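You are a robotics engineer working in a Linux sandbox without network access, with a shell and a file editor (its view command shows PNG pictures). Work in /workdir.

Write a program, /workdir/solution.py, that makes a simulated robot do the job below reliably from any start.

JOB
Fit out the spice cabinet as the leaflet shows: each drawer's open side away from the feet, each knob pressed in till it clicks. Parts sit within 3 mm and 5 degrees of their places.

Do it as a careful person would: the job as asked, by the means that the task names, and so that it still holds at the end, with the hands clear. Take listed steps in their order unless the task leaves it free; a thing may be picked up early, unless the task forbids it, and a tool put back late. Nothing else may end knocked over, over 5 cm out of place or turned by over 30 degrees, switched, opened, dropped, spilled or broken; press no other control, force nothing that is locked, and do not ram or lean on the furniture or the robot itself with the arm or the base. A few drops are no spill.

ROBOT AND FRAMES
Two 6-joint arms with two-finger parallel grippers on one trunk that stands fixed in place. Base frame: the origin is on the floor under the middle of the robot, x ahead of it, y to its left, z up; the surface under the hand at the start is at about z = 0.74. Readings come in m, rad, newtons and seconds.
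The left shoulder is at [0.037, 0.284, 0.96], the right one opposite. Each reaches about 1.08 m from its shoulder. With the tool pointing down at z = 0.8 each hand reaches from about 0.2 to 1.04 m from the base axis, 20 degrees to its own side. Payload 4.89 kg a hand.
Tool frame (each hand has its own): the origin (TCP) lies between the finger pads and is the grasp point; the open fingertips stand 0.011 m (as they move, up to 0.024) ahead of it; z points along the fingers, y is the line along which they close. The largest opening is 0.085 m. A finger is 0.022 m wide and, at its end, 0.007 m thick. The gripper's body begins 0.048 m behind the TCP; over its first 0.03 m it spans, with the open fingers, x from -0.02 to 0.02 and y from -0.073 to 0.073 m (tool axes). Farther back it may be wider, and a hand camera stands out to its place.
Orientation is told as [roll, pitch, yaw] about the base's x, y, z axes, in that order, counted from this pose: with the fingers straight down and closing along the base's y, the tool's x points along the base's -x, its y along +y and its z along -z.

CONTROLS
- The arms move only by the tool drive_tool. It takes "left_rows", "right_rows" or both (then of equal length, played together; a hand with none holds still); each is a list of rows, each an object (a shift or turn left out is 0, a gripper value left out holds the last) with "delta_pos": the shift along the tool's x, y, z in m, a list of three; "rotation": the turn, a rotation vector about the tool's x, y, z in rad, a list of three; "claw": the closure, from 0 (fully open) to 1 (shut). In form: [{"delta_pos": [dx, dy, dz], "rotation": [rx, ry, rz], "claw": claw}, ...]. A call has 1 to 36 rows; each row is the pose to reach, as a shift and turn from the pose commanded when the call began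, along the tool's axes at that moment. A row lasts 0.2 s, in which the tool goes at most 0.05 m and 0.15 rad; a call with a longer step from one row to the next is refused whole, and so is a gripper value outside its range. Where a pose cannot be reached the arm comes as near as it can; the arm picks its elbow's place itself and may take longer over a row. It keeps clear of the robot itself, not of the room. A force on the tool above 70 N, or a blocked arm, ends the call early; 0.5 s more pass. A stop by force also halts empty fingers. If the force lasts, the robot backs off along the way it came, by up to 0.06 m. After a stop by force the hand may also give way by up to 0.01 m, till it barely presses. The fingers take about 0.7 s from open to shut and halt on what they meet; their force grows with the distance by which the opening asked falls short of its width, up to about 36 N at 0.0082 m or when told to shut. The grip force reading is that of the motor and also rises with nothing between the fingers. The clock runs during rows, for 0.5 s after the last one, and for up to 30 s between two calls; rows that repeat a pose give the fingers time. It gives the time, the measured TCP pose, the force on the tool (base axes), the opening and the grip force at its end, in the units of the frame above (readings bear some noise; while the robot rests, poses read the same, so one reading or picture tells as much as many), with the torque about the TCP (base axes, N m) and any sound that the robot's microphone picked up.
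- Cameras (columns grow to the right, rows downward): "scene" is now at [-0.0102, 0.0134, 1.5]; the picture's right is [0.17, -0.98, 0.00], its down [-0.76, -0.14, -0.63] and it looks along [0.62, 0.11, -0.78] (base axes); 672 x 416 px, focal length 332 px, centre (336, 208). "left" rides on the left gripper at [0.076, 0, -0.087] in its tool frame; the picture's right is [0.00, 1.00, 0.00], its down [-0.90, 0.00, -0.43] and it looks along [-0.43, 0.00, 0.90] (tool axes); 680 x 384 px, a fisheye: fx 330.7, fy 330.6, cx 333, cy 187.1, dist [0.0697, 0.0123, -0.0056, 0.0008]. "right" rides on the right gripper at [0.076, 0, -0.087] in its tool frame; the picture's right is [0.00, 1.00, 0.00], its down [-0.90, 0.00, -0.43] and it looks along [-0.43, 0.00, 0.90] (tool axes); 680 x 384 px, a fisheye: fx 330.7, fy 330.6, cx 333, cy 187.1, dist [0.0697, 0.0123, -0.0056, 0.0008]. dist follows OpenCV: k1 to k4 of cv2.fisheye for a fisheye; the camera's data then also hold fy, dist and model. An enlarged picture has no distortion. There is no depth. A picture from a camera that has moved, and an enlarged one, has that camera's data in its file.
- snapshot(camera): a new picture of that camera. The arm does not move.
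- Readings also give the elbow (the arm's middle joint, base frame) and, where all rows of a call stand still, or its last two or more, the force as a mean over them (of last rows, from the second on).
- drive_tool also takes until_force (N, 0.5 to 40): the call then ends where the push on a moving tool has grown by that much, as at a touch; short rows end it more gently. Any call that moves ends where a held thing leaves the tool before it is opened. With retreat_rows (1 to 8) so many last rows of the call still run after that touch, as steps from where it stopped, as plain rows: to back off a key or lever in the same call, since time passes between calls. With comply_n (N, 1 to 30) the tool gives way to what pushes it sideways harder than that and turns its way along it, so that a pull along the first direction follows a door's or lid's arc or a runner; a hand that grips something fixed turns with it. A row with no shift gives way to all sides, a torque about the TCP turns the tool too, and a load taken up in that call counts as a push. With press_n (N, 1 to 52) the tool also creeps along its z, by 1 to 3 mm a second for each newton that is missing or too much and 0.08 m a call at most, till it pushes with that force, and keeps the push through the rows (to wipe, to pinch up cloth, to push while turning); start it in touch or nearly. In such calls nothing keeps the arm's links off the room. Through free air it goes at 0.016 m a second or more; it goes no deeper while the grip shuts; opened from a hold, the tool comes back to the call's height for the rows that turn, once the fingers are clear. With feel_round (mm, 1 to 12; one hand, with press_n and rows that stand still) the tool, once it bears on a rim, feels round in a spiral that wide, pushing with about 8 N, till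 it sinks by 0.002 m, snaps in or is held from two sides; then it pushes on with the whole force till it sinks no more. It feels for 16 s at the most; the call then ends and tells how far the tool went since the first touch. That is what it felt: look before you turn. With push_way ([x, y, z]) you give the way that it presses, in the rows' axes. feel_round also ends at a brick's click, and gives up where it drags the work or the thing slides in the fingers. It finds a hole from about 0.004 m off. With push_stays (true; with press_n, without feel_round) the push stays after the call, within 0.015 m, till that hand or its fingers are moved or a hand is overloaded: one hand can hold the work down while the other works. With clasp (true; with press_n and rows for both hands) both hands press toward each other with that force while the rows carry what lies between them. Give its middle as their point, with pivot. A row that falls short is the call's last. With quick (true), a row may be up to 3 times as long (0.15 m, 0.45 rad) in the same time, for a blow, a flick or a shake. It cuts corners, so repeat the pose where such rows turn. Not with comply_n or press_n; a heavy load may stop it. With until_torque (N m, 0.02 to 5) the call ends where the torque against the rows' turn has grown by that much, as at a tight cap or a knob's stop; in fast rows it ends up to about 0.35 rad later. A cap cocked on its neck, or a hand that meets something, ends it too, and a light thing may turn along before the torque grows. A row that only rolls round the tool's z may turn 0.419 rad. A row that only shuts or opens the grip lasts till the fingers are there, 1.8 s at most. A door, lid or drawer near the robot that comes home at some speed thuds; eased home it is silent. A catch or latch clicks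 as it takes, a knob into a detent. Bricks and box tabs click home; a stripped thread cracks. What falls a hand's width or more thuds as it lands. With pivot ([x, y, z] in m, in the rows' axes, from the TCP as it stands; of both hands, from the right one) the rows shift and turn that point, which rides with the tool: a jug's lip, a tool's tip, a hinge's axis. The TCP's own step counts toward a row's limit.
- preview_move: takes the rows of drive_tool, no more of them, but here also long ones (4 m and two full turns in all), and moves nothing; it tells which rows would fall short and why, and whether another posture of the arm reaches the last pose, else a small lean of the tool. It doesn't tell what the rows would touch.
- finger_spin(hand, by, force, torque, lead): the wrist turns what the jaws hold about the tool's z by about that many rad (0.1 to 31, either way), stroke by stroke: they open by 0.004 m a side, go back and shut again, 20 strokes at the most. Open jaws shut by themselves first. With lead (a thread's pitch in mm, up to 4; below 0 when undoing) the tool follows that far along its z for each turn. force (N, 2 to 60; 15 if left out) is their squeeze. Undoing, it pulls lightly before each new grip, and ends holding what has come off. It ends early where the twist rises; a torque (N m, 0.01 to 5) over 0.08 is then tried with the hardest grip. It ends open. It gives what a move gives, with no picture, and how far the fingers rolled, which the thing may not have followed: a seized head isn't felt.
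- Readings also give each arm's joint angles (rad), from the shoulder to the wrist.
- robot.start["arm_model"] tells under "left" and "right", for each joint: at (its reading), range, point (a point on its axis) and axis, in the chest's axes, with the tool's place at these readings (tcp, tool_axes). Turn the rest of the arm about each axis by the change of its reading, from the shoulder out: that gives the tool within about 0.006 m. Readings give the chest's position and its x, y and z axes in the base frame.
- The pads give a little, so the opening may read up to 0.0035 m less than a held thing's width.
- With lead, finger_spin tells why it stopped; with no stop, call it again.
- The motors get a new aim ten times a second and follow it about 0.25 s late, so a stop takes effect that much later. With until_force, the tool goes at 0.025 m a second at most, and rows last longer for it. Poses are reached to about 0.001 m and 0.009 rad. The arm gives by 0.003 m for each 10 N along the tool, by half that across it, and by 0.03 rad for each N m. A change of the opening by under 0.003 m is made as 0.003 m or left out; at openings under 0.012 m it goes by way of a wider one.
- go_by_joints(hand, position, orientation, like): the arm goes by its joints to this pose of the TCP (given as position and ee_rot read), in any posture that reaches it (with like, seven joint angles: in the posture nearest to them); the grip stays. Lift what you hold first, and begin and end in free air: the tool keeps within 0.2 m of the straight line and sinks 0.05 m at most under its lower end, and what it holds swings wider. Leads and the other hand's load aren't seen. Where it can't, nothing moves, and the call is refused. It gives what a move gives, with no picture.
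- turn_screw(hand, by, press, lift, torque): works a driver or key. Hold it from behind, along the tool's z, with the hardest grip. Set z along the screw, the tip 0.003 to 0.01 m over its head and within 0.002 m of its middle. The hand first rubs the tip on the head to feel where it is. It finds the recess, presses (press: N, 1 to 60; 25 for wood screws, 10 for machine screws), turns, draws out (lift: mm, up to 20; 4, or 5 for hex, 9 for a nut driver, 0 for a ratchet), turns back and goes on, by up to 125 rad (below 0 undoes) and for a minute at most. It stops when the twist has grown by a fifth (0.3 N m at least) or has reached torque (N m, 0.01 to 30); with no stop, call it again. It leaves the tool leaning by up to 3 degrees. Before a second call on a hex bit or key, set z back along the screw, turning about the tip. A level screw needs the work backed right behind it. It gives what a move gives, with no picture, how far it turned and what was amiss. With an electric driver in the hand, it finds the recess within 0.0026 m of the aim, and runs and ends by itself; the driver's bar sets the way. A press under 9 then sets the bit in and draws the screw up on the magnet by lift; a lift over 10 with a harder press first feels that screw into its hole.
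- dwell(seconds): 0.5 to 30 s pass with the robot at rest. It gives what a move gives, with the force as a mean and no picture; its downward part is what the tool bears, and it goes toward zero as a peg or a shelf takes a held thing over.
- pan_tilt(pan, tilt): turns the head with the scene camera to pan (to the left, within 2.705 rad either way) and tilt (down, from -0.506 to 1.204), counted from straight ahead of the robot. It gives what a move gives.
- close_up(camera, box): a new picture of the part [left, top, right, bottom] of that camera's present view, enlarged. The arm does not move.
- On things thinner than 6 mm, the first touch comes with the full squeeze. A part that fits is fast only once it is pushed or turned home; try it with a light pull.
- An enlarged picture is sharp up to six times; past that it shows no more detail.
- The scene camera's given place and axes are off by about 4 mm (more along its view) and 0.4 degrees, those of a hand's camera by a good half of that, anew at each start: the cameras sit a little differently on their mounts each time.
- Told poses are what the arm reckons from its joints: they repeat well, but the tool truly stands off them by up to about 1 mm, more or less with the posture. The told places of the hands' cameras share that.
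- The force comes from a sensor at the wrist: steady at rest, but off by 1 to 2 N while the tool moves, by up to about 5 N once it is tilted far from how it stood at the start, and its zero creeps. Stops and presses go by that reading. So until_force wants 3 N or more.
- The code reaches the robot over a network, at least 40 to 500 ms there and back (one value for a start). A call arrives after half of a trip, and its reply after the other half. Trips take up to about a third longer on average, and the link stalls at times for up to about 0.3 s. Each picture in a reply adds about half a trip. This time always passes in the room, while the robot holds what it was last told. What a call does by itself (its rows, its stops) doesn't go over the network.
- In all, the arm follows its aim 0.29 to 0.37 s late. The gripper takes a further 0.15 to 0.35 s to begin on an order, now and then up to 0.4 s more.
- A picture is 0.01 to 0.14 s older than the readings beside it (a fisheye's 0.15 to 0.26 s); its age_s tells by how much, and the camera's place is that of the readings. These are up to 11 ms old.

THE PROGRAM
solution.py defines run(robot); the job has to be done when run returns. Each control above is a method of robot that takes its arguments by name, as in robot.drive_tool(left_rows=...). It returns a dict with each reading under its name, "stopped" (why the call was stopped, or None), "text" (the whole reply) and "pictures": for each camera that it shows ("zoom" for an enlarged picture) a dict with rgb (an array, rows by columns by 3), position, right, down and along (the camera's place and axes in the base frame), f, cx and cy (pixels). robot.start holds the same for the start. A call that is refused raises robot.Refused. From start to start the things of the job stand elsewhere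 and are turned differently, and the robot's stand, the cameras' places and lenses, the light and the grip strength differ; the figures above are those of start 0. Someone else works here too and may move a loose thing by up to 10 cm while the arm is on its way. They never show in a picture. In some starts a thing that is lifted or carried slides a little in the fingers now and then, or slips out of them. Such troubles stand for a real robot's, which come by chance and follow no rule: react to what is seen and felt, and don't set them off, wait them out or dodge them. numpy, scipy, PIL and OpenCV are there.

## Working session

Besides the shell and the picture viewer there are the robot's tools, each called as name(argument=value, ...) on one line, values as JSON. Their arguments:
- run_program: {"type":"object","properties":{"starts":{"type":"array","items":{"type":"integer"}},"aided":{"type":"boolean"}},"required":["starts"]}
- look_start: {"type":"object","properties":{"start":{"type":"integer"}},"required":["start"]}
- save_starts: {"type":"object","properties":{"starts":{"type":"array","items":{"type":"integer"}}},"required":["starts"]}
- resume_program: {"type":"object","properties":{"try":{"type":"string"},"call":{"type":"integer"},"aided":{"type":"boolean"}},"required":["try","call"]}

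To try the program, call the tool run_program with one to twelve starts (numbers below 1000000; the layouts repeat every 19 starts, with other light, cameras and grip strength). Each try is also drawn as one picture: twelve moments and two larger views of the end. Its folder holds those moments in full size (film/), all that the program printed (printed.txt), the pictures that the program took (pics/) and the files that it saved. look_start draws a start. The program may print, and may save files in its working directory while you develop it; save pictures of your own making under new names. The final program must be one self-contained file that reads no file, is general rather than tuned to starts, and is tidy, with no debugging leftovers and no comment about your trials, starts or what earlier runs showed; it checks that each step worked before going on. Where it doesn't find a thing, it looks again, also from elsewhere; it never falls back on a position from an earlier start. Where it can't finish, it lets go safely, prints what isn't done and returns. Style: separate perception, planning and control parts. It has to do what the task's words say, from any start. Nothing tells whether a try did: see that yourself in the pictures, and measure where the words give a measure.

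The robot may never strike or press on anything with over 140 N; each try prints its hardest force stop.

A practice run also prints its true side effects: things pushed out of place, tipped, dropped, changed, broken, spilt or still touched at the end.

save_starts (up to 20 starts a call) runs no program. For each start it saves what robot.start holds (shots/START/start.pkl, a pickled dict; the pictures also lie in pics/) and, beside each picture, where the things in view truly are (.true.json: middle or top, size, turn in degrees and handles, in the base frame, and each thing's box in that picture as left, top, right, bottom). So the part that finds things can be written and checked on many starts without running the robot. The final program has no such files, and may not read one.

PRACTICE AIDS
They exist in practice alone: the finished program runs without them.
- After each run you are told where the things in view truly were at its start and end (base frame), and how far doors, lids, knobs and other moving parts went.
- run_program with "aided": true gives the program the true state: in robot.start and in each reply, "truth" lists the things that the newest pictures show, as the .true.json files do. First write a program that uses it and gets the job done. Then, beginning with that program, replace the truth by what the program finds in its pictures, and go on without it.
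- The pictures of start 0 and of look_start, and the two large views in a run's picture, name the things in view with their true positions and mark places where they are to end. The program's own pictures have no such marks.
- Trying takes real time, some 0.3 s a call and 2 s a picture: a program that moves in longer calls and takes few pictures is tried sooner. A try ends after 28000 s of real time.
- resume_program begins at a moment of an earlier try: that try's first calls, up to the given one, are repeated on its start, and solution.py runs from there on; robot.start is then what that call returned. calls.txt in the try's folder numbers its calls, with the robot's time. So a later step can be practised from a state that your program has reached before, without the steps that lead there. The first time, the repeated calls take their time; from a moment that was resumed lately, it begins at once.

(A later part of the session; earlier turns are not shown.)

View /workdir/runs/016_start6/film.png

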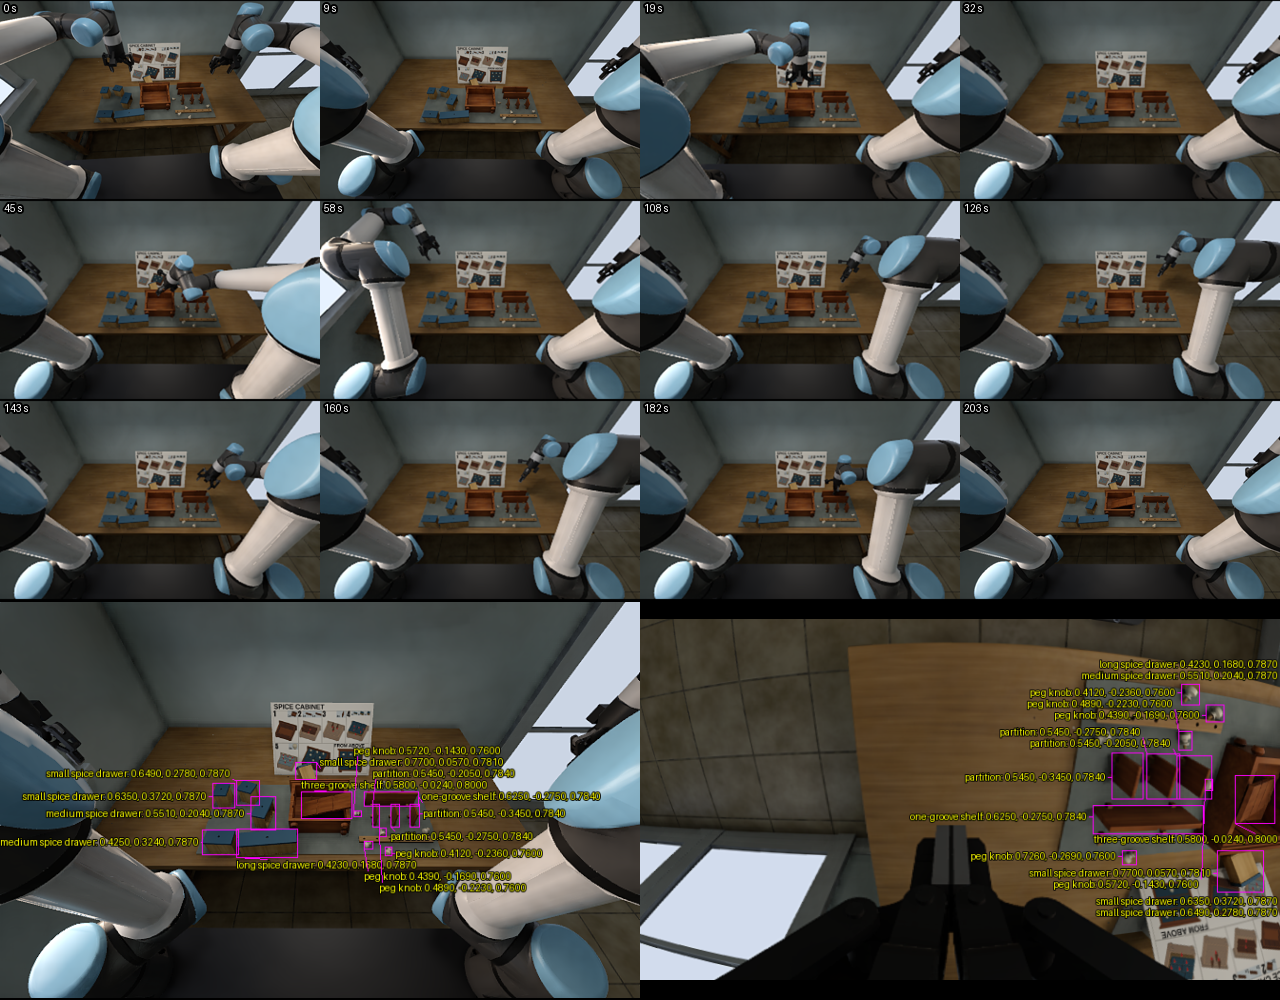

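```bash
cd /workdir; ls; wc -l src/*.py; cat build.sh; cat dbg.py; cat x0.py
```

```text
body.py
build.sh
col.py
core.py
dbg.py
dev.py
ed.py
fit0.py
fit1.py
fit2.py
lg.py
lib0.py
meas1.py
meas2.py
meas3.py
mont.py
off.py
pic.py
pics
res.sh
runs
shots
solution.py
src
start0
t_cal.py
t_car.py
t_chroma.py
t_col.py
t_det.py
t_fix.py
t_ik.py
t_k.py
t_k2.py
t_leaf.py
t_meas.py
t_plan.py
t_plan2.py
t_route.py
t_self.py
t_self2.py
tmp
tr.sh
x0.py
x1.py
x2.py
x3.py
x4.py
x5.py
   123 src/a_geometry.py
   316 src/b_models.py
   388 src/c_perception.py
   329 src/d_scene.py
    64 src/e_kinematics.py
   271 src/f_planning.py
   185 src/g_control.py
   395 src/h_job.py
  2071 total
#!/bin/bash
cd /workdir; cat src/[a-z]_*.py > core.py; cp core.py solution.py
if [ -n "$1" ]; then cat dbg.py $1 >> solution.py; fi


# ---------------- development tracing ----------------
import pickle, time, traceback, os
LOG=[]; OUT=open('trace.txt','w'); TRUTH={}; T0=time.process_time(); NCALL=[0]; VERBOSE=True
def say(*a):
    print('[%d]'%NCALL[0],*a,file=OUT,flush=True)
def mm(v,n=1): return str(np.round(np.asarray(v)*1000,n).tolist()).replace(' ','')
def dpose(a,b,shape=None):
    p=(a[:3,3]-b[:3,3]) if shape is None else apply(a,shape.middle)-apply(b,shape.middle)
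    return mm(p)+str(np.round(rotation_vector(a@inverse(b))/DEG,1).tolist()).replace(' ','')
class Spy:
    def __init__(s,robot): s.robot=robot; s.start=robot.start; s.Refused=robot.Refused; s.truth=robot.start.get('truth',[]); s.last=None
    def __getattr__(s,n):
        f=getattr(s.robot,n)
        def call(**k):
            r=f(**k); NCALL[0]+=1
            if n=='close_up': s.last=r['pictures']['zoom']; s.truth=r.get('truth',[])
            extra=[l for l in r['text'].split('\n') if any(w in l.lower() for w in ('click','thud','sound','heard','slid','left the'))]
            if (r.get('stopped') and 'as much as was asked' not in r['stopped']) or extra: say('   !',n,(r.get('stopped') or '')[:400].split('the force on the tool changed')[0],extra,[ (k_,v) for k_,v in r.items() if 'sound' in k_ or 'heard' in k_])
            return r
        return call
def wrap(cls,name,before=None,after=None):
    f=getattr(cls,name) if not isinstance(cls,dict) else cls[name]
    def g(*a,**k):
        c=before(*a,**k) if before else None
        try: r=f(*a,**k)
        except Mishap as e:
            if not getattr(e,'said',0): say('MISHAP in',name,e); e.said=1
            raise
        if after: after(r,c,*a,**k)
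        return r
    if isinstance(cls,dict): cls[name]=g
    else: setattr(cls,name,g)
JOB=[None]; SPY=[None]
def near_truth(t):
    c=[x for x in SPY[0].truth if np.linalg.norm(np.array(x['centre'])-t.middle)<0.02]
    if not c: return ''
    x=min(c,key=lambda x:np.linalg.norm(np.array(x['centre'])-t.middle))
    return ' ~%s e%s tilt%s dyaw%.1f'%(x['name'][:12],mm(t.middle-x['centre']),x['tilt'],(heading(t.frame)/DEG-x['yaw']-90+180)%360-180)
def tdesc(t): return 'None' if t is None else '%s %s tilt%.1f b%.2f'%(t.shape.name,mm(t.middle,0),tilt(t.frame)/DEG,t.belief)+near_truth(t)
def keep(v,c,owner,*a,**k):
    v.pic=SPY[0].last; v.n=NCALL[0]; v.hand=getattr(owner,'hand','scene')
def snapshot_things(things): return [(t.shape.name if t.shape else None,t.frame.copy(),t.boxes) for t in things]
def vdump(v): return dict(pic=dict(v.pic,rgb=cv2.imencode('.jpg',v.rgb,[1,96])[1]),tool=v.tool,gap=v.gap,correction=v.correction,mount=vars(v.mount).copy(),hand=v.hand,n=v.n,screens=snapshot_things(v.screens))
def record(tag,views,things,**k):
    LOG.append(dict(tag=tag,n=NCALL[0],views=[vdump(v) for v in views],things=snapshot_things(things),scene=scene_dump(),**k))
def scene_dump():
    S=JOB[0].scene
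    return dict(carcass=S.carcass.frame.copy(),fixtures=snapshot_things(S.fixtures),loose=snapshot_things(S.loose),fitted=snapshot_things(S.fitted))
G=globals()
wrap(Arm,'picture',after=keep); wrap(Head,'picture',after=keep)
wrap(Scene,'update',before=lambda s,v,near=None:(list(s.loose),time.process_time(),record('update',v,[],near=near)),after=lambda r,c,s,v,near=None:(say(' update %.0fs'%(time.process_time()-c[1]),*['\n      gone '+tdesc(t) for t in c[0] if t not in s.loose],*['\n      new '+tdesc(t) for t in s.loose if t not in c[0]]),record('updated',v,s.loose) if len(v)>4 else 0))
wrap(Scene,'refine',after=lambda r,c,s,t,v:(say(' refine',r,tdesc(t),*([[None if h is None else round(float(h),2) for h in hollowness(t,v,s.screens(t))]] if t.shape in DRAWERS else [])),record('refine',v,[t])))
wrap(G,'align',after=lambda r,c,v,a,th:say('   align',v.hand,dpose(r@a.frame,a.frame),'sup%.2f'%support(a.shape,a.frame,[v],th),'n',len(EdgeProbe(v,a.shape,a.frame,MM,th).points)))
wrap(G,'in_hand',after=lambda r,c,p,v,tool,th:(say('   in_hand',dpose(inverse(tool)@r.frame,inverse(tool)@p.frame,p.shape),tdesc(r),['%.2f'%support(r.shape,r.frame,[x],th) for x in v]),record('in_hand',v,[r],prior=p.frame,tool=tool)))
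wrap(Job,'take',before=lambda s,a,p,t:(say(' take',a.hand,'c%.1f w%.0f pick%.0f(cam%+.1f) place%.0f rel%.1f'%(t.cost,t.width*1000,180-tilt(p.frame@t.grip)/DEG,(p.frame@t.grip)[2,0],180-tilt(t.goal@t.grip)/DEG,t.release*1000)),p.frame.copy())[1],
     after=lambda r,c,s,a,p,t:say('   taken gap%.1f'%(a.gap*1000),'refit',dpose(p.frame,c,p.shape),'off',dpose(a.load.frame,inverse(t.grip),p.shape)))
wrap(Job,'attempt',before=lambda s,seat:(save_state(),say('ATTEMPT',seat.shape.name,mm(seat.top),'cpu%.0f'%(time.process_time()-T0))))
wrap(Job,'press',after=lambda r,c,*a:say('   pressed',mm(r)))
wrap(Job,'inspect',after=lambda r,c,s,seat:say('   inspect',tdesc(r),dpose(r.frame,seat.frame) if r else ''))
wrap(Job,'put_down',after=lambda r,c,s,*a:say('   put down',tdesc(s.scene.loose[-1])))
for n in ('examine','insert','finish','stage'): wrap(Job,n)
for n in ('search','look_round','recover','unload'): wrap(Job,n,before=lambda s,*a,n=n:say(' '+n.upper(),*[mm(x,0) for x in a if isinstance(x,np.ndarray)]))
wrap(Arm,'look')
wrap(Job,'get_bearings',after=lambda r,c,s:say('bearings',mm(s.scene.carcass.frame[:3,3]),[mm(a.offset[:3,3]) for a in s.arms.values()],[t.shape.name for t in s.scene.fixtures]))
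STEPS=[None]
def nudged_(r,c,a,offset=(0,0,0),twist=(0,0,0)):
    if STEPS[0] is not None:
        if not STEPS[0]: STEPS.append(a.force); STEPS[0].append('')
        else: STEPS[0].append('%s>%s'%(''.join('%+d'%round(x/a.STEP) for x in offset).replace('+0','.'),','.join('%.1f'%x for x in a.force-STEPS[-1])))
wrap(Arm,'nudge',after=nudged_)
wrap(Arm,'feel_in',before=lambda *a:STEPS.__setitem__(0,[]),after=lambda r,c,a,*k:(say('   feel',r,len(STEPS[0]),' '.join(STEPS[0][2:])),STEPS.__setitem__(0,None)))
wrap(Arm,'glide',after=lambda r,c,a,goal,force=None:say('   glide f%s left'%force,mm(a.tool[:3,3]-goal[:3,3]),'F',np.round(a.force,1)) if force and (not r or force>8) else 0)
def save_state():
    J=JOB[0]
    pickle.dump(dict(scene=scene_dump(),arms={h:(a.offset,vars(a.mount)) for h,a in J.arms.items()},head=(vars(J.head.mount),J.head.view.told),start=dict({k:v for k,v in SPY[0].start.items() if k!='truth'},pictures={c:dict(p,rgb=p['rgb'].shape) for c,p in SPY[0].start['pictures'].items()})),open('state%d.pkl'%NCALL[0],'wb'))
def run(robot):
    SPY[0]=Spy(robot)
    try:
        if 'STATE' in G: return resume(robot)
        JOB[0]=Job(SPY[0]); main(JOB[0])
    except Exception:
        say(traceback.format_exc()); print(traceback.format_exc()[-600:])
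    finally:
        say('END cpu%.0f'%(time.process_time()-T0)); pickle.dump(LOG,open('log.pkl','wb'))
def main(job): job.run()
def resume(robot):
    import base64
    d=pickle.loads(base64.b64decode(STATE)); NCALL[0]=d['n']
    st=dict(d['start']); st.update({k:v for k,v in robot.start.items() if k!='pictures'})
    st['pictures']={c:dict(p,rgb=np.zeros(getattr(p['rgb'],'shape',p['rgb']),np.uint8)) for c,p in d['start']['pictures'].items()}
    SPY[0].start=st; J=JOB[0]=Job(SPY[0]); J.unseen=[]
    names={s.name:s for s in list(KIT)+[CARCASS,MAT,RACK,LEAFLET]}; names['holder']=HOLDERS[PARTITION]
    S=J.scene=Scene(d['scene']['carcass'])
    for k in ('fixtures','loose','fitted'): setattr(S,k,[Thing(names[n],f,b) for n,f,b in d['scene'][k]])
    for h,a in J.arms.items(): a.offset=d['arms'][h][0]; vars(a.mount).update(d['arms'][h][1])
    vars(J.head.mount).update(d['head'][0]); J.head.view.told=d['head'][1]
    J.get_bearings=lambda:0
    resumed(J)
def resumed(job): job.run()
Seat_init=Seat.__init__
def seat_init(s,*a):
    Seat_init(s,*a); s.part=next((t for t in JOB[0].scene.fitted if t.shape is s.shape and difference(t.frame,s.frame)[0]<0.01),None)
Seat.__init__=seat_init
wrap(Scene,'follow_carcass',before=lambda s,v:s.carcass.frame.copy(),after=lambda r,c,s,v:say('   carcass',r,dpose(s.carcass.frame,c),'sup%.2f'%support(CARCASS,s.carcass.frame,[v],s.screens(s.carcass))) if not r or difference(c,s.carcass.frame)[0]>0.0005 else 0)
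```

```bash
cd /workdir; cat src/a_geometry.py src/b_models.py
```

```text
"""Fit out the spice cabinet: shelves, partitions, drawers and knobs, in the leaflet's order.

The file has five parts: geometry and part models, perception, planning, control, and the job.
Poses are 4 x 4 matrices; lengths are in metres unless they are multiplied by MM.
"""
import itertools

import cv2
import numpy as np
from scipy.spatial.transform import Rotation

# ======================================================================================
# Geometry
# ======================================================================================

MM = 0.001
DEG = np.pi / 180
UP = np.array([0.0, 0.0, 1.0])
HANDS = ("left", "right")


def pose(position=(0, 0, 0), axes=None):
    matrix = np.eye(4)
    matrix[:3, 3] = position
    if axes is not None:
        matrix[:3, :3] = axes
    return matrix


def shift(x=0.0, y=0.0, z=0.0):
    return pose((x, y, z))


def turn(x=0.0, y=0.0, z=0.0):
    """A pose that only turns, by a rotation vector."""
    return pose(axes=Rotation.from_rotvec([x, y, z]).as_matrix())


def inverse(frame):
    return np.linalg.inv(frame)


def apply(frame, points):
    """Points of a frame in its parent's coordinates; frames may be stacked."""
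    points = np.asarray(points, float)
    if frame.ndim == 2:
        return points @ frame[:3, :3].T + frame[:3, 3]
    return points @ np.swapaxes(frame[:, :3, :3], 1, 2) + frame[:, None, :3, 3]


def unit(vectors):
    vectors = np.asarray(vectors, float)
    return vectors / np.maximum(np.linalg.norm(vectors, axis=-1, keepdims=True), 1e-12)


def rotation_vector(axes):
    return Rotation.from_matrix(axes[:3, :3]).as_rotvec()


def nudged(frame, step, about=None):
    """The frame shifted by step[:3] and turned by step[3:] about a point (its origin)."""
    about = frame[:3, 3] if about is None else about
    return pose(about + step[:3]) @ turn(*step[3:]) @ pose(-about) @ frame


def difference(first, second):
    """Distance and angle between two poses."""
    return (np.linalg.norm(first[:3, 3] - second[:3, 3]),
            np.linalg.norm(rotation_vector(first @ inverse(second))))


def heading(frame):
    return np.arctan2(frame[1, 0], frame[0, 0])


def tilt(frame):
    """Angle between a frame's z and the vertical."""
    return np.arccos(np.clip(frame[2, 2], -1, 1))


def swing(start, end):
    """Rotation vector of the shortest turn from one unit vector to another."""
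    axis = np.cross(start, end)
    if np.linalg.norm(axis) < 1e-9:
        axis = np.cross(start, np.eye(3)[np.argmin(np.abs(start))])
    return unit(axis) * np.arccos(np.clip(start @ end, -1, 1))


def frame_along(position, z_axis):
    """Some frame at a position with the given z axis."""
    return pose(position) @ turn(*swing(UP, unit(z_axis)))


def box(x, y, z):
    """Low and high corner of a box from its three spans in millimetres."""
    return np.sort(np.array([x, y, z], float), axis=1).T * MM


def box_corners(corners):
    return np.array(list(itertools.product(*corners.T)))


def box_distance(points, boxes):
    """Signed distance of points from the nearest of some boxes, all in one frame."""
    nearest = np.inf
    for low, high in boxes:
        beyond = np.maximum(low - points, points - high)
        outside = np.sqrt(np.square(np.maximum(beyond, 0)).sum(-1))
        nearest = np.minimum(nearest, outside + np.minimum(beyond.max(-1), 0))
    return nearest


def sight_blocked(eye, points, boxes):
    """Whether a box lies between the eye and each point, all in one frame."""
    ray = points - eye
    ray = np.where(np.abs(ray) < 1e-12, 1e-12, ray)
    blocked = np.zeros(ray.shape[:-1], bool)
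    for low, high in boxes:
        first, second = (low - eye) / ray, (high - eye) / ray
        enters = np.minimum(first, second).max(-1)
        leaves = np.maximum(first, second).min(-1)
        blocked |= (enters < leaves) & (enters < 1) & (leaves > 0)
    return blocked


# ======================================================================================
# Models of the parts and of the hand (sizes in millimetres)
# ======================================================================================

TABLE_HEIGHT = 0.74
MAT_THICKNESS = 9 * MM
CARCASS_DEPTH = 76 * MM
OTHER, RED, WOOD, BLUE, WHITE, GREY, DARK = range(7)


def box_edges(corners, bevel, faces="xXyYzZ"):
    """Edges of a box that border one of the named faces (capitals are the high sides)."""
    edges = []
    for (first, high1), (second, high2) in itertools.combinations(
            itertools.product(range(3), (0, 1)), 2):
        named = ("xX", "yY", "zZ")[first][high1] in faces or ("xX", "yY", "zZ")[second][high2] in faces
        if first == second or not named:
            continue
        ends = corners.copy()
        ends[:, first], ends[:, second] = corners[high1, first], corners[high2, second]
        edges.append((ends[0], ends[1], np.eye(3)[first] * (2 * high1 - 1),
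                      np.eye(3)[second] * (2 * high2 - 1), bevel * MM))
    return edges


def top_outline(corners_xy, height, bevel):
    """Edges of a level face along a path that has the face on its left."""
    points = np.array([(x, y, height) for x, y in corners_xy], float) * MM
    return [(start, end, UP, unit(np.cross(end - start, UP)), bevel * MM)
            for start, end in zip(points, points[1:])]


def notched(start, end, notches, width, depth):
    """Path from start toward end with notches to its left, at offsets from its middle."""
    start, end = np.array(start, float), np.array(end, float)
    along = unit(end - start)
    left = np.array([-along[1], along[0]])
    path = [start]
    for offset in sorted(notches):
        middle = (start + end) / 2 + offset * along
        path += [middle + side * along * width / 2 + deep * left * depth
                 for side, deep in ((-1, 0), (-1, 1), (1, 1), (1, 0))]
    return path


def ring(radius, height, count, outward=1):
    """Short edges round a circle in a level face."""
    angles = np.linspace(0, 2 * np.pi, count + 1)[::outward]
    return top_outline(np.c_[np.cos(angles), np.sin(angles)] * radius, height, 0.0)


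class Shape:
    """A rigid thing made of coloured boxes, with the edges that show in a picture."""

    def __init__(self, name, blocks, edges, spacing, spins=(0,), walls=None):
        self.name = name
        self.boxes = np.array([corners for corners, _ in blocks])
        self.walls = self.boxes if walls is None else np.array(walls)
        self.cores = self.boxes
        self.colour = blocks[0][1]
        self.spins = [turn(z=spin * DEG) for spin in spins]
        self.corners = np.concatenate([box_corners(corners) for corners in self.boxes])
        self.middle = (self.corners.min(0) + self.corners.max(0)) / 2
        self.radius = np.linalg.norm(self.corners - self.middle, axis=1).max()
        self._sample_surface(blocks, spacing * MM)
        self._sample_edges(edges, spacing * MM / 3)

    def _sample_surface(self, blocks, spacing):
        rows = []
        for (corners, colour), axis, high in itertools.product(blocks, range(3), (0, 1)):
            size = corners[1] - corners[0]
            counts = np.maximum(np.round(size / spacing), 1).astype(int)
            counts[axis] = 1
            cells = (np.indices(counts).reshape(3, -1).T + 0.5) / counts
            cells[:, axis] = high
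            normal = np.eye(3)[axis] * (2 * high - 1)
            area = np.prod(np.delete(size / counts, axis))
            rows += [(*point, *normal, area, colour) for point in corners[0] + cells * size
                     if box_distance(point + 0.1 * MM * normal, self.boxes) > 0]
        rows = np.array(rows)
        self.points, self.normals = rows[:, :3], rows[:, 3:6]
        self.areas, self.colours = rows[:, 6], rows[:, 7].astype(int)

    def _sample_edges(self, edges, spacing):
        rows = []
        for start, end, first, second, bevel in edges:
            length = np.linalg.norm(end - start)
            count = max(1, int(round(length / spacing)))
            margin = min(1.5 * MM, 0.3 * length) / length
            for share in margin + (1 - 2 * margin) * (np.arange(count) + 0.5) / count:
                axis_point = start + share * (end - start) - bevel * (first + second)
                rows.append((*axis_point, *unit(end - start), *first, *second, bevel))
        self.edges = np.array(rows)

    def hides(self, eye, points):
        return sight_blocked(eye, points, self.walls)

    def outline(self, eye):
        """Edge points seen from the eye, their directions and how unsharp each one is."""
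        centres, directions, first, second, bevel = np.split(self.edges, [3, 6, 9, 12], axis=1)
        sight = unit(eye - centres)
        faces_seen = ((first * sight).sum(1) > 0).astype(int) + ((second * sight).sum(1) > 0)
        between = unit(first + second)
        grazing = unit(np.cross(directions, sight))
        grazing *= np.sign((grazing * between).sum(1))[:, None]
        crease = (faces_seen == 2)[:, None]
        points = centres + bevel * np.where(crease, between, grazing)
        lifted = centres + bevel * (first + second) + 0.2 * MM * between
        seen = (faces_seen > 0) & ~self.hides(eye, lifted)
        return points[seen], directions[seen], (bevel * np.where(crease, 0.5, 0.1))[seen, 0]


class Knob(Shape):
    """A turned knob; its origin is under the collar and z runs from the peg to the head."""

    PROFILE = np.array([(0, -8), (2, -8), (2.9, -7), (2.9, 0), (7.5, 0), (7.5, 2), (4.9, 5.2),
                        (5.5, 8.2), (10.5, 11.4), (10.5, 19.1), (9.1, 20.2), (5.2, 21.6),
                        (0, 22.1)]) * MM
    GRIP_HEIGHT = 15.3 * MM

    def __init__(self):
        super().__init__("knob", [(box((-10, 10), (-10, 10), (0, 22)), WHITE),
                                  (box((-3, 3), (-3, 3), (-8, 0)), WOOD)], [], 4)
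        self.cores = np.array([box((-7.4, 7.4), (-7.4, 7.4), (11.4, 19.1)), box((-5.6, 5.6), (-5.6, 5.6), (0, 2))])
        steps = np.diff(self.PROFILE, axis=0)
        self.slopes = unit(steps[:, ::-1] * [1, -1])
        self.corners = np.concatenate([self._circle(*vertex, 12) for vertex in self.PROFILE[[1, 4, 8, 9, 11]]])
        rows = []
        for start, step, slope in zip(self.PROFILE, steps, self.slopes):
            bands = int(np.ceil(np.linalg.norm(step) / (3 * MM)))
            for radius, height in start + step * (np.arange(bands)[:, None] + 0.5) / bands:
                count = max(4, int(radius / (0.8 * MM)))
                area = 2 * np.pi * radius * np.linalg.norm(step) / (bands * count)
                rows += [(*point, *normal, area, WHITE if height >= 0 else WOOD) for point, normal
                         in zip(self._circle(radius, height, count), self._circle(*slope, count))]
        rows = np.array(rows)
        self.points, self.normals = rows[:, :3], rows[:, 3:6]
        self.areas, self.colours = rows[:, 6], rows[:, 7].astype(int)

    @staticmethod
    def _circle(radius, height, count, start=0.0):
        angles = start + np.arange(count) * 2 * np.pi / count
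        return np.c_[radius * np.cos(angles), radius * np.sin(angles), np.full(count, height)]

    def hides(self, eye, points):
        heights = self.PROFILE[1:, 1] + np.arange(len(self.PROFILE) - 1) * 1e-9
        marched = points[..., None, :] + (unit(eye - points)[..., None, :]
                                          * np.arange(1, 26, 2)[:, None] * MM)
        allowed = np.interp(marched[..., 2], heights, self.PROFILE[1:, 0], left=0, right=0)
        return (np.hypot(marched[..., 0], marched[..., 1]) < allowed - 0.05 * MM).any(-1)

    def outline(self, eye):
        bearing, distance = np.arctan2(eye[1], eye[0]), np.hypot(eye[0], eye[1])
        points, directions = [], []
        for start, end, (outward, upward) in zip(self.PROFILE, self.PROFILE[1:], self.slopes):
            count = int(np.linalg.norm(end - start) / (0.7 * MM))
            cosine = (start[0] - upward * (eye[2] - start[1]) / max(outward, 1e-6)) / distance
            if abs(cosine) < 1 and count:
                for angle in bearing + np.array([-1, 1]) * np.arccos(cosine):
                    low, high = self._circle(*start, 1, angle), self._circle(*end, 1, angle)
                    points.append(low + (high - low) * (np.arange(count)[:, None] + 1) / (count + 1))
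                    directions.append(np.repeat(unit(high - low), count, axis=0))
        for vertex, before, after in zip(self.PROFILE[1:-1], self.slopes, self.slopes[1:]):
            if before[0] * after[1] - before[1] * after[0] > 0:
                count = int(vertex[0] / (0.2 * MM))
                circle = self._circle(*vertex, count)
                facing = [(self._circle(*slope, count) * (eye - circle)).sum(1) > 0
                          for slope in (before, after)]
                rim = circle[facing[0] != facing[1]]
                points.append(rim)
                directions.append(unit(np.cross(UP, rim)))
        points, directions = np.concatenate(points), np.concatenate(directions)
        seen = ~self.hides(eye, points)
        return points[seen], directions[seen], np.zeros(seen.sum())


def make_carcass():
    """Origin in the middle of the rim; x runs from the feet to the cornice."""
    blocks = [box((-91, 91), (-106, 106), (-76, -70)), box((-91, -79), (-106, 106), (-70, 0)),
              box((79, 91), (-106, 106), (-70, 0)), box((-79, 79), (93, 106), (-70, 0)),
              box((-79, 79), (-106, -93), (-70, 0)), box((91, 105), (-117, 117), (-76, 10)),
              box((-103, -91), (74, 98), (-72, -2)), box((-103, -91), (-98, -74), (-72, -2))]
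    inside = (notched((79, 93), (79, -93), (-32, 32), 6.8, 3)
              + notched((79, -93), (-79, -93), (-28, 28), 10.8, 4) + [(-79, -93)]
              + notched((-79, 93), (79, 93), (-28, 28), 10.8, 4) + [(79, 93)])
    outside = [(90, 106), (-91, 106), (-91, -106), (90, -106)]
    edges = top_outline(inside, 0, 0.5) + top_outline(outside, 0, 0.5)
    walls = [corners - [[0, 0, 0], [0, 0, 0.3 * MM]] for corners in blocks]
    return Shape("carcass", [(corners, RED) for corners in blocks], edges, 14,
                 spins=(0, 90, 180, 270), walls=walls)


def make_shelf(name, toward_cornice, toward_feet):
    """Origin in the middle; x runs through the thickness, toward the cornice."""
    solid = box((-5, 5), (-96.6, 96.6), (-35, 35))
    path = (notched((5, -96.6), (5, 96.6), toward_cornice, 6.8, 3) + [(5, 96.6)]
            + notched((-5, 96.6), (-5, -96.6), toward_feet, 6.8, 3) + [(-5, -96.6), (5, -96.6)])
    edges = top_outline(path, 35, 0.5)
    edges += [edge for edge in box_edges(solid, 0.5, "zyY") if min(edge[0][2], edge[1][2]) < 0]
    for face, grooves in ((1, toward_cornice), (-1, toward_feet)):
        for middle, side in itertools.product(grooves, (-1, 1)):
            ends = np.array([(5 * face, middle + 3.4 * side, z) for z in (-35, 35)]) * MM
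            edges.append((*ends, np.array([face, 0, 0]), np.array([0, -side, 0]), 0.3 * MM))
    return Shape(name, [(solid, RED)], edges, 9, spins=(0, 180),
                 walls=[solid - [[0, 0, 0], [0, 0, 0.3 * MM]]])


def make_partition():
    solid = box((-25.6, 25.6), (-3, 3), (-35, 35))
    return Shape("partition", [(solid, RED)], box_edges(solid, 1.3), 6)


def make_drawer(name, width):
    """Origin at the knob's hole in the front; x points to the open side."""
    half = width / 2
    front = box((-25.4, 25.4), (-half - 1.8, half + 1.8), (-9, 0))
    body = box((-22.4, 22.4), (-half, half), (-77, -9))
    sides = [box((-22.4, 22.4), (side * (half - 4), side * half), (-77, -9)) for side in (-1, 1)]
    back = box((-22.4, 22.4), (-half, half), (-77, -72))
    bottom = box((-22.4, -18.4), (-half, half), (-77, -9))
    edges = box_edges(front, 1.1) + ring(3.4, -0.3, 14, outward=-1)
    for start, end, first, second, _ in box_edges(body, 0):
        if min(start[2], end[2]) < -10 * MM:
            edges.append((start, end, first, second, (0.4 if start[2] != end[2] else 3.0) * MM))
    across, ahead = np.eye(3)[1], np.eye(3)[0]
    for side in (-1, 1):
        ends = np.array([(22.4, side * (half - 4), z) for z in (-72, -9)]) * MM
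        edges.append((*ends, ahead, -side * across, 0.4 * MM))
    edges.append((*np.array([(22.4, side * (half - 4), -72) for side in (-1, 1)]) * MM,
                  ahead, UP, 0.4 * MM))
    return Shape(name, [(front, BLUE), (body, WOOD)], edges, 8 + width / 40,
                 spins=(0, 180, 90, 270) if width < 70 else (0, 180),
                 walls=[front - [[0, 0, 0], [0, 0, 0.5 * MM]], back, bottom] + sides)


def make_slab(name, colour, size, spacing):
    """A plain board with its origin in the middle of its top face."""
    solid = box((-size[0] / 2, size[0] / 2), (-size[1] / 2, size[1] / 2), (-size[2], 0))
    return Shape(name, [(solid, colour)], box_edges(solid, 0.2, "Z"), spacing)


CARCASS = make_carcass()
LOWER_SHELF = make_shelf("one-groove shelf", (0,), ())
UPPER_SHELF = make_shelf("three-groove shelf", (-32, 32), (0,))
PARTITION = make_partition()
SMALL_DRAWER = make_drawer("small drawer", 56.8)
MEDIUM_DRAWER = make_drawer("medium drawer", 88.8)
LONG_DRAWER = make_drawer("long drawer", 184.8)
KNOB = Knob()
MAT = make_slab("mat", GREY, (330, 840, 9), 40)
RACK = make_slab("rack", WOOD, (22, 265, 10), 10)
LEAFLET = make_slab("leaflet", WHITE, (297, 420, 3), 25)
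LEAFLET_ON_STAND = shift(z=5.5 * MM) @ turn(y=-61 * DEG) @ shift(148.5 * MM)
SHELVES = (LOWER_SHELF, UPPER_SHELF)
DRAWERS = (SMALL_DRAWER, MEDIUM_DRAWER, LONG_DRAWER)
KIT = {LOWER_SHELF: 1, UPPER_SHELF: 1, PARTITION: 3, LONG_DRAWER: 1, MEDIUM_DRAWER: 2, SMALL_DRAWER: 3, KNOB: 6}

# The ways in which a part can rest on a level top, the most usual one first.
RESTS = {shape: [np.eye(4), turn(x=np.pi), turn(y=np.pi / 2), turn(y=-np.pi / 2), turn(x=np.pi / 2), turn(x=-np.pi / 2)]
         for shape in KIT}
RESTS[KNOB] = [turn(y=93 * DEG), np.eye(4), turn(y=np.pi)]

# The blocks on the mat that keep a board standing, in that board's frame.
HOLDERS = {shape: Shape("holder", [(box(*spans(side), (-35, -24)), WOOD) for side in (-1, 1)], [], 20)
           for shape, spans in ((LOWER_SHELF, lambda side: ((-13, 13), (side * 65, side * 76))),
                                (UPPER_SHELF, lambda side: ((-13, 13), (side * 65, side * 76))),
                                (PARTITION, lambda side: ((side * 10, side * 22), (-11, 11))))}

# The leaflet's layout, in the carcass's frame.
SHELF_PLACES = [(LOWER_SHELF, shift(-28 * MM, 0, -35 * MM)), (UPPER_SHELF, shift(28 * MM, 0, -35 * MM))]
PARTITION_PLACES = [(PARTITION, shift(x * MM, y * MM, -35 * MM)) for x, y in ((0, 0), (56, -32), (56, 32))]
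DRAWER_PLACES = [(shape, shift(x * MM, y * MM, 9 * MM)) for shape, x, y in (
    (LONG_DRAWER, -56, 0), (SMALL_DRAWER, 56, -64), (SMALL_DRAWER, 56, 64), (SMALL_DRAWER, 56, 0),
    (MEDIUM_DRAWER, 0, -48), (MEDIUM_DRAWER, 0, 48))]

FULL_OPENING = 0.085
POINTING_DOWN = turn(y=np.pi)
CAMERA_ON_TOOL = pose((0.076, 0, -0.087), np.array([(0, 1, 0), (-0.9028, 0, -0.43), (-0.43, 0, 0.9028)]).T)


def fingertip(gap):
    """How far the fingertips stand ahead of the TCP; the fingers swing forward as they shut."""
    return min(0.024, np.sqrt(0.0571 ** 2 - (0.0376 - (FULL_OPENING - gap) / 2) ** 2) - 0.032)


def finger_boxes(gap):
    """Boxes round the pads, fingers and knuckles, in the tool's frame."""
    inner, tip = gap / 2 / MM, fingertip(gap) / MM
    return np.array([box((-wide, wide), (side * (inner + near), side * (inner + far)), (tip - back, tip - front))
                     for side in (-1, 1) for wide, near, far, front, back in (
                         (11.5, 0, 7, 0, 38), (11.5, 0, 14, 5, 45), (20, -2, 33, 40, 62), (20, -20, 50, 58, 110))])


def hand_spheres(gap):
    """Spheres that cover the hand, in the tool's frame: x, y, z, radius, and 1 on the pads."""
    inner, tip = gap / 2 / MM, fingertip(gap) / MM
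    spheres = []
    for side in (-1, 1):
        spheres += [(x, side * (inner + y), tip, 0, 1) for x in (-10.5, -5, 0, 5, 10.5) for y in (0, 6.5)]
        spheres += [(x, side * (inner + 3.3), tip - z, 3.3, 1) for x in (-8.3, 0, 8.3) for z in (3.3, 10, 18, 26, 34)]
        spheres += [(x, side * (inner + 9.5), tip - z, 4.2, 1) for x in (-7.5, 0, 7.5) for z in (10, 18, 27, 36)]
        knuckle = np.array([inner + 25, tip - 50])
        elbow = np.array([55 + 0.25 * inner, -67 - 0.62 * inner])
        joint, root = np.array([inner + 8, tip - 46]), np.array([13, -77])
        for share in (0, 0.33, 0.67, 1):
            y, z = knuckle + share * (elbow - knuckle)
            spheres += [(x, side * y, z, 8.5, 0) for x in (-7, 7)]
        for share in (0, 0.3, 0.6):
            y, z = joint + share * (root - joint)
            spheres += [(x, side * y, z, 7, 0) for x in (-13.5, 0, 13.5)]
        spheres += [(0, side * 12, -69, 21, 0), (0, side * 26, -84, 20, 0)]
        spheres += [(x, side * 9, z, 13, 0) for x, z in ((-49, -89), (-49, -107), (76, -95), (84, -91), (86, -102))]
    spheres += [(0, 0, z, 41, 0) for z in (-118, -145, -172, -200)] + [(50, 0, -115, 12, 0), (65, 0, -108, 12, 0)]
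    return np.array(spheres) * [MM, MM, MM, MM, 1]
```

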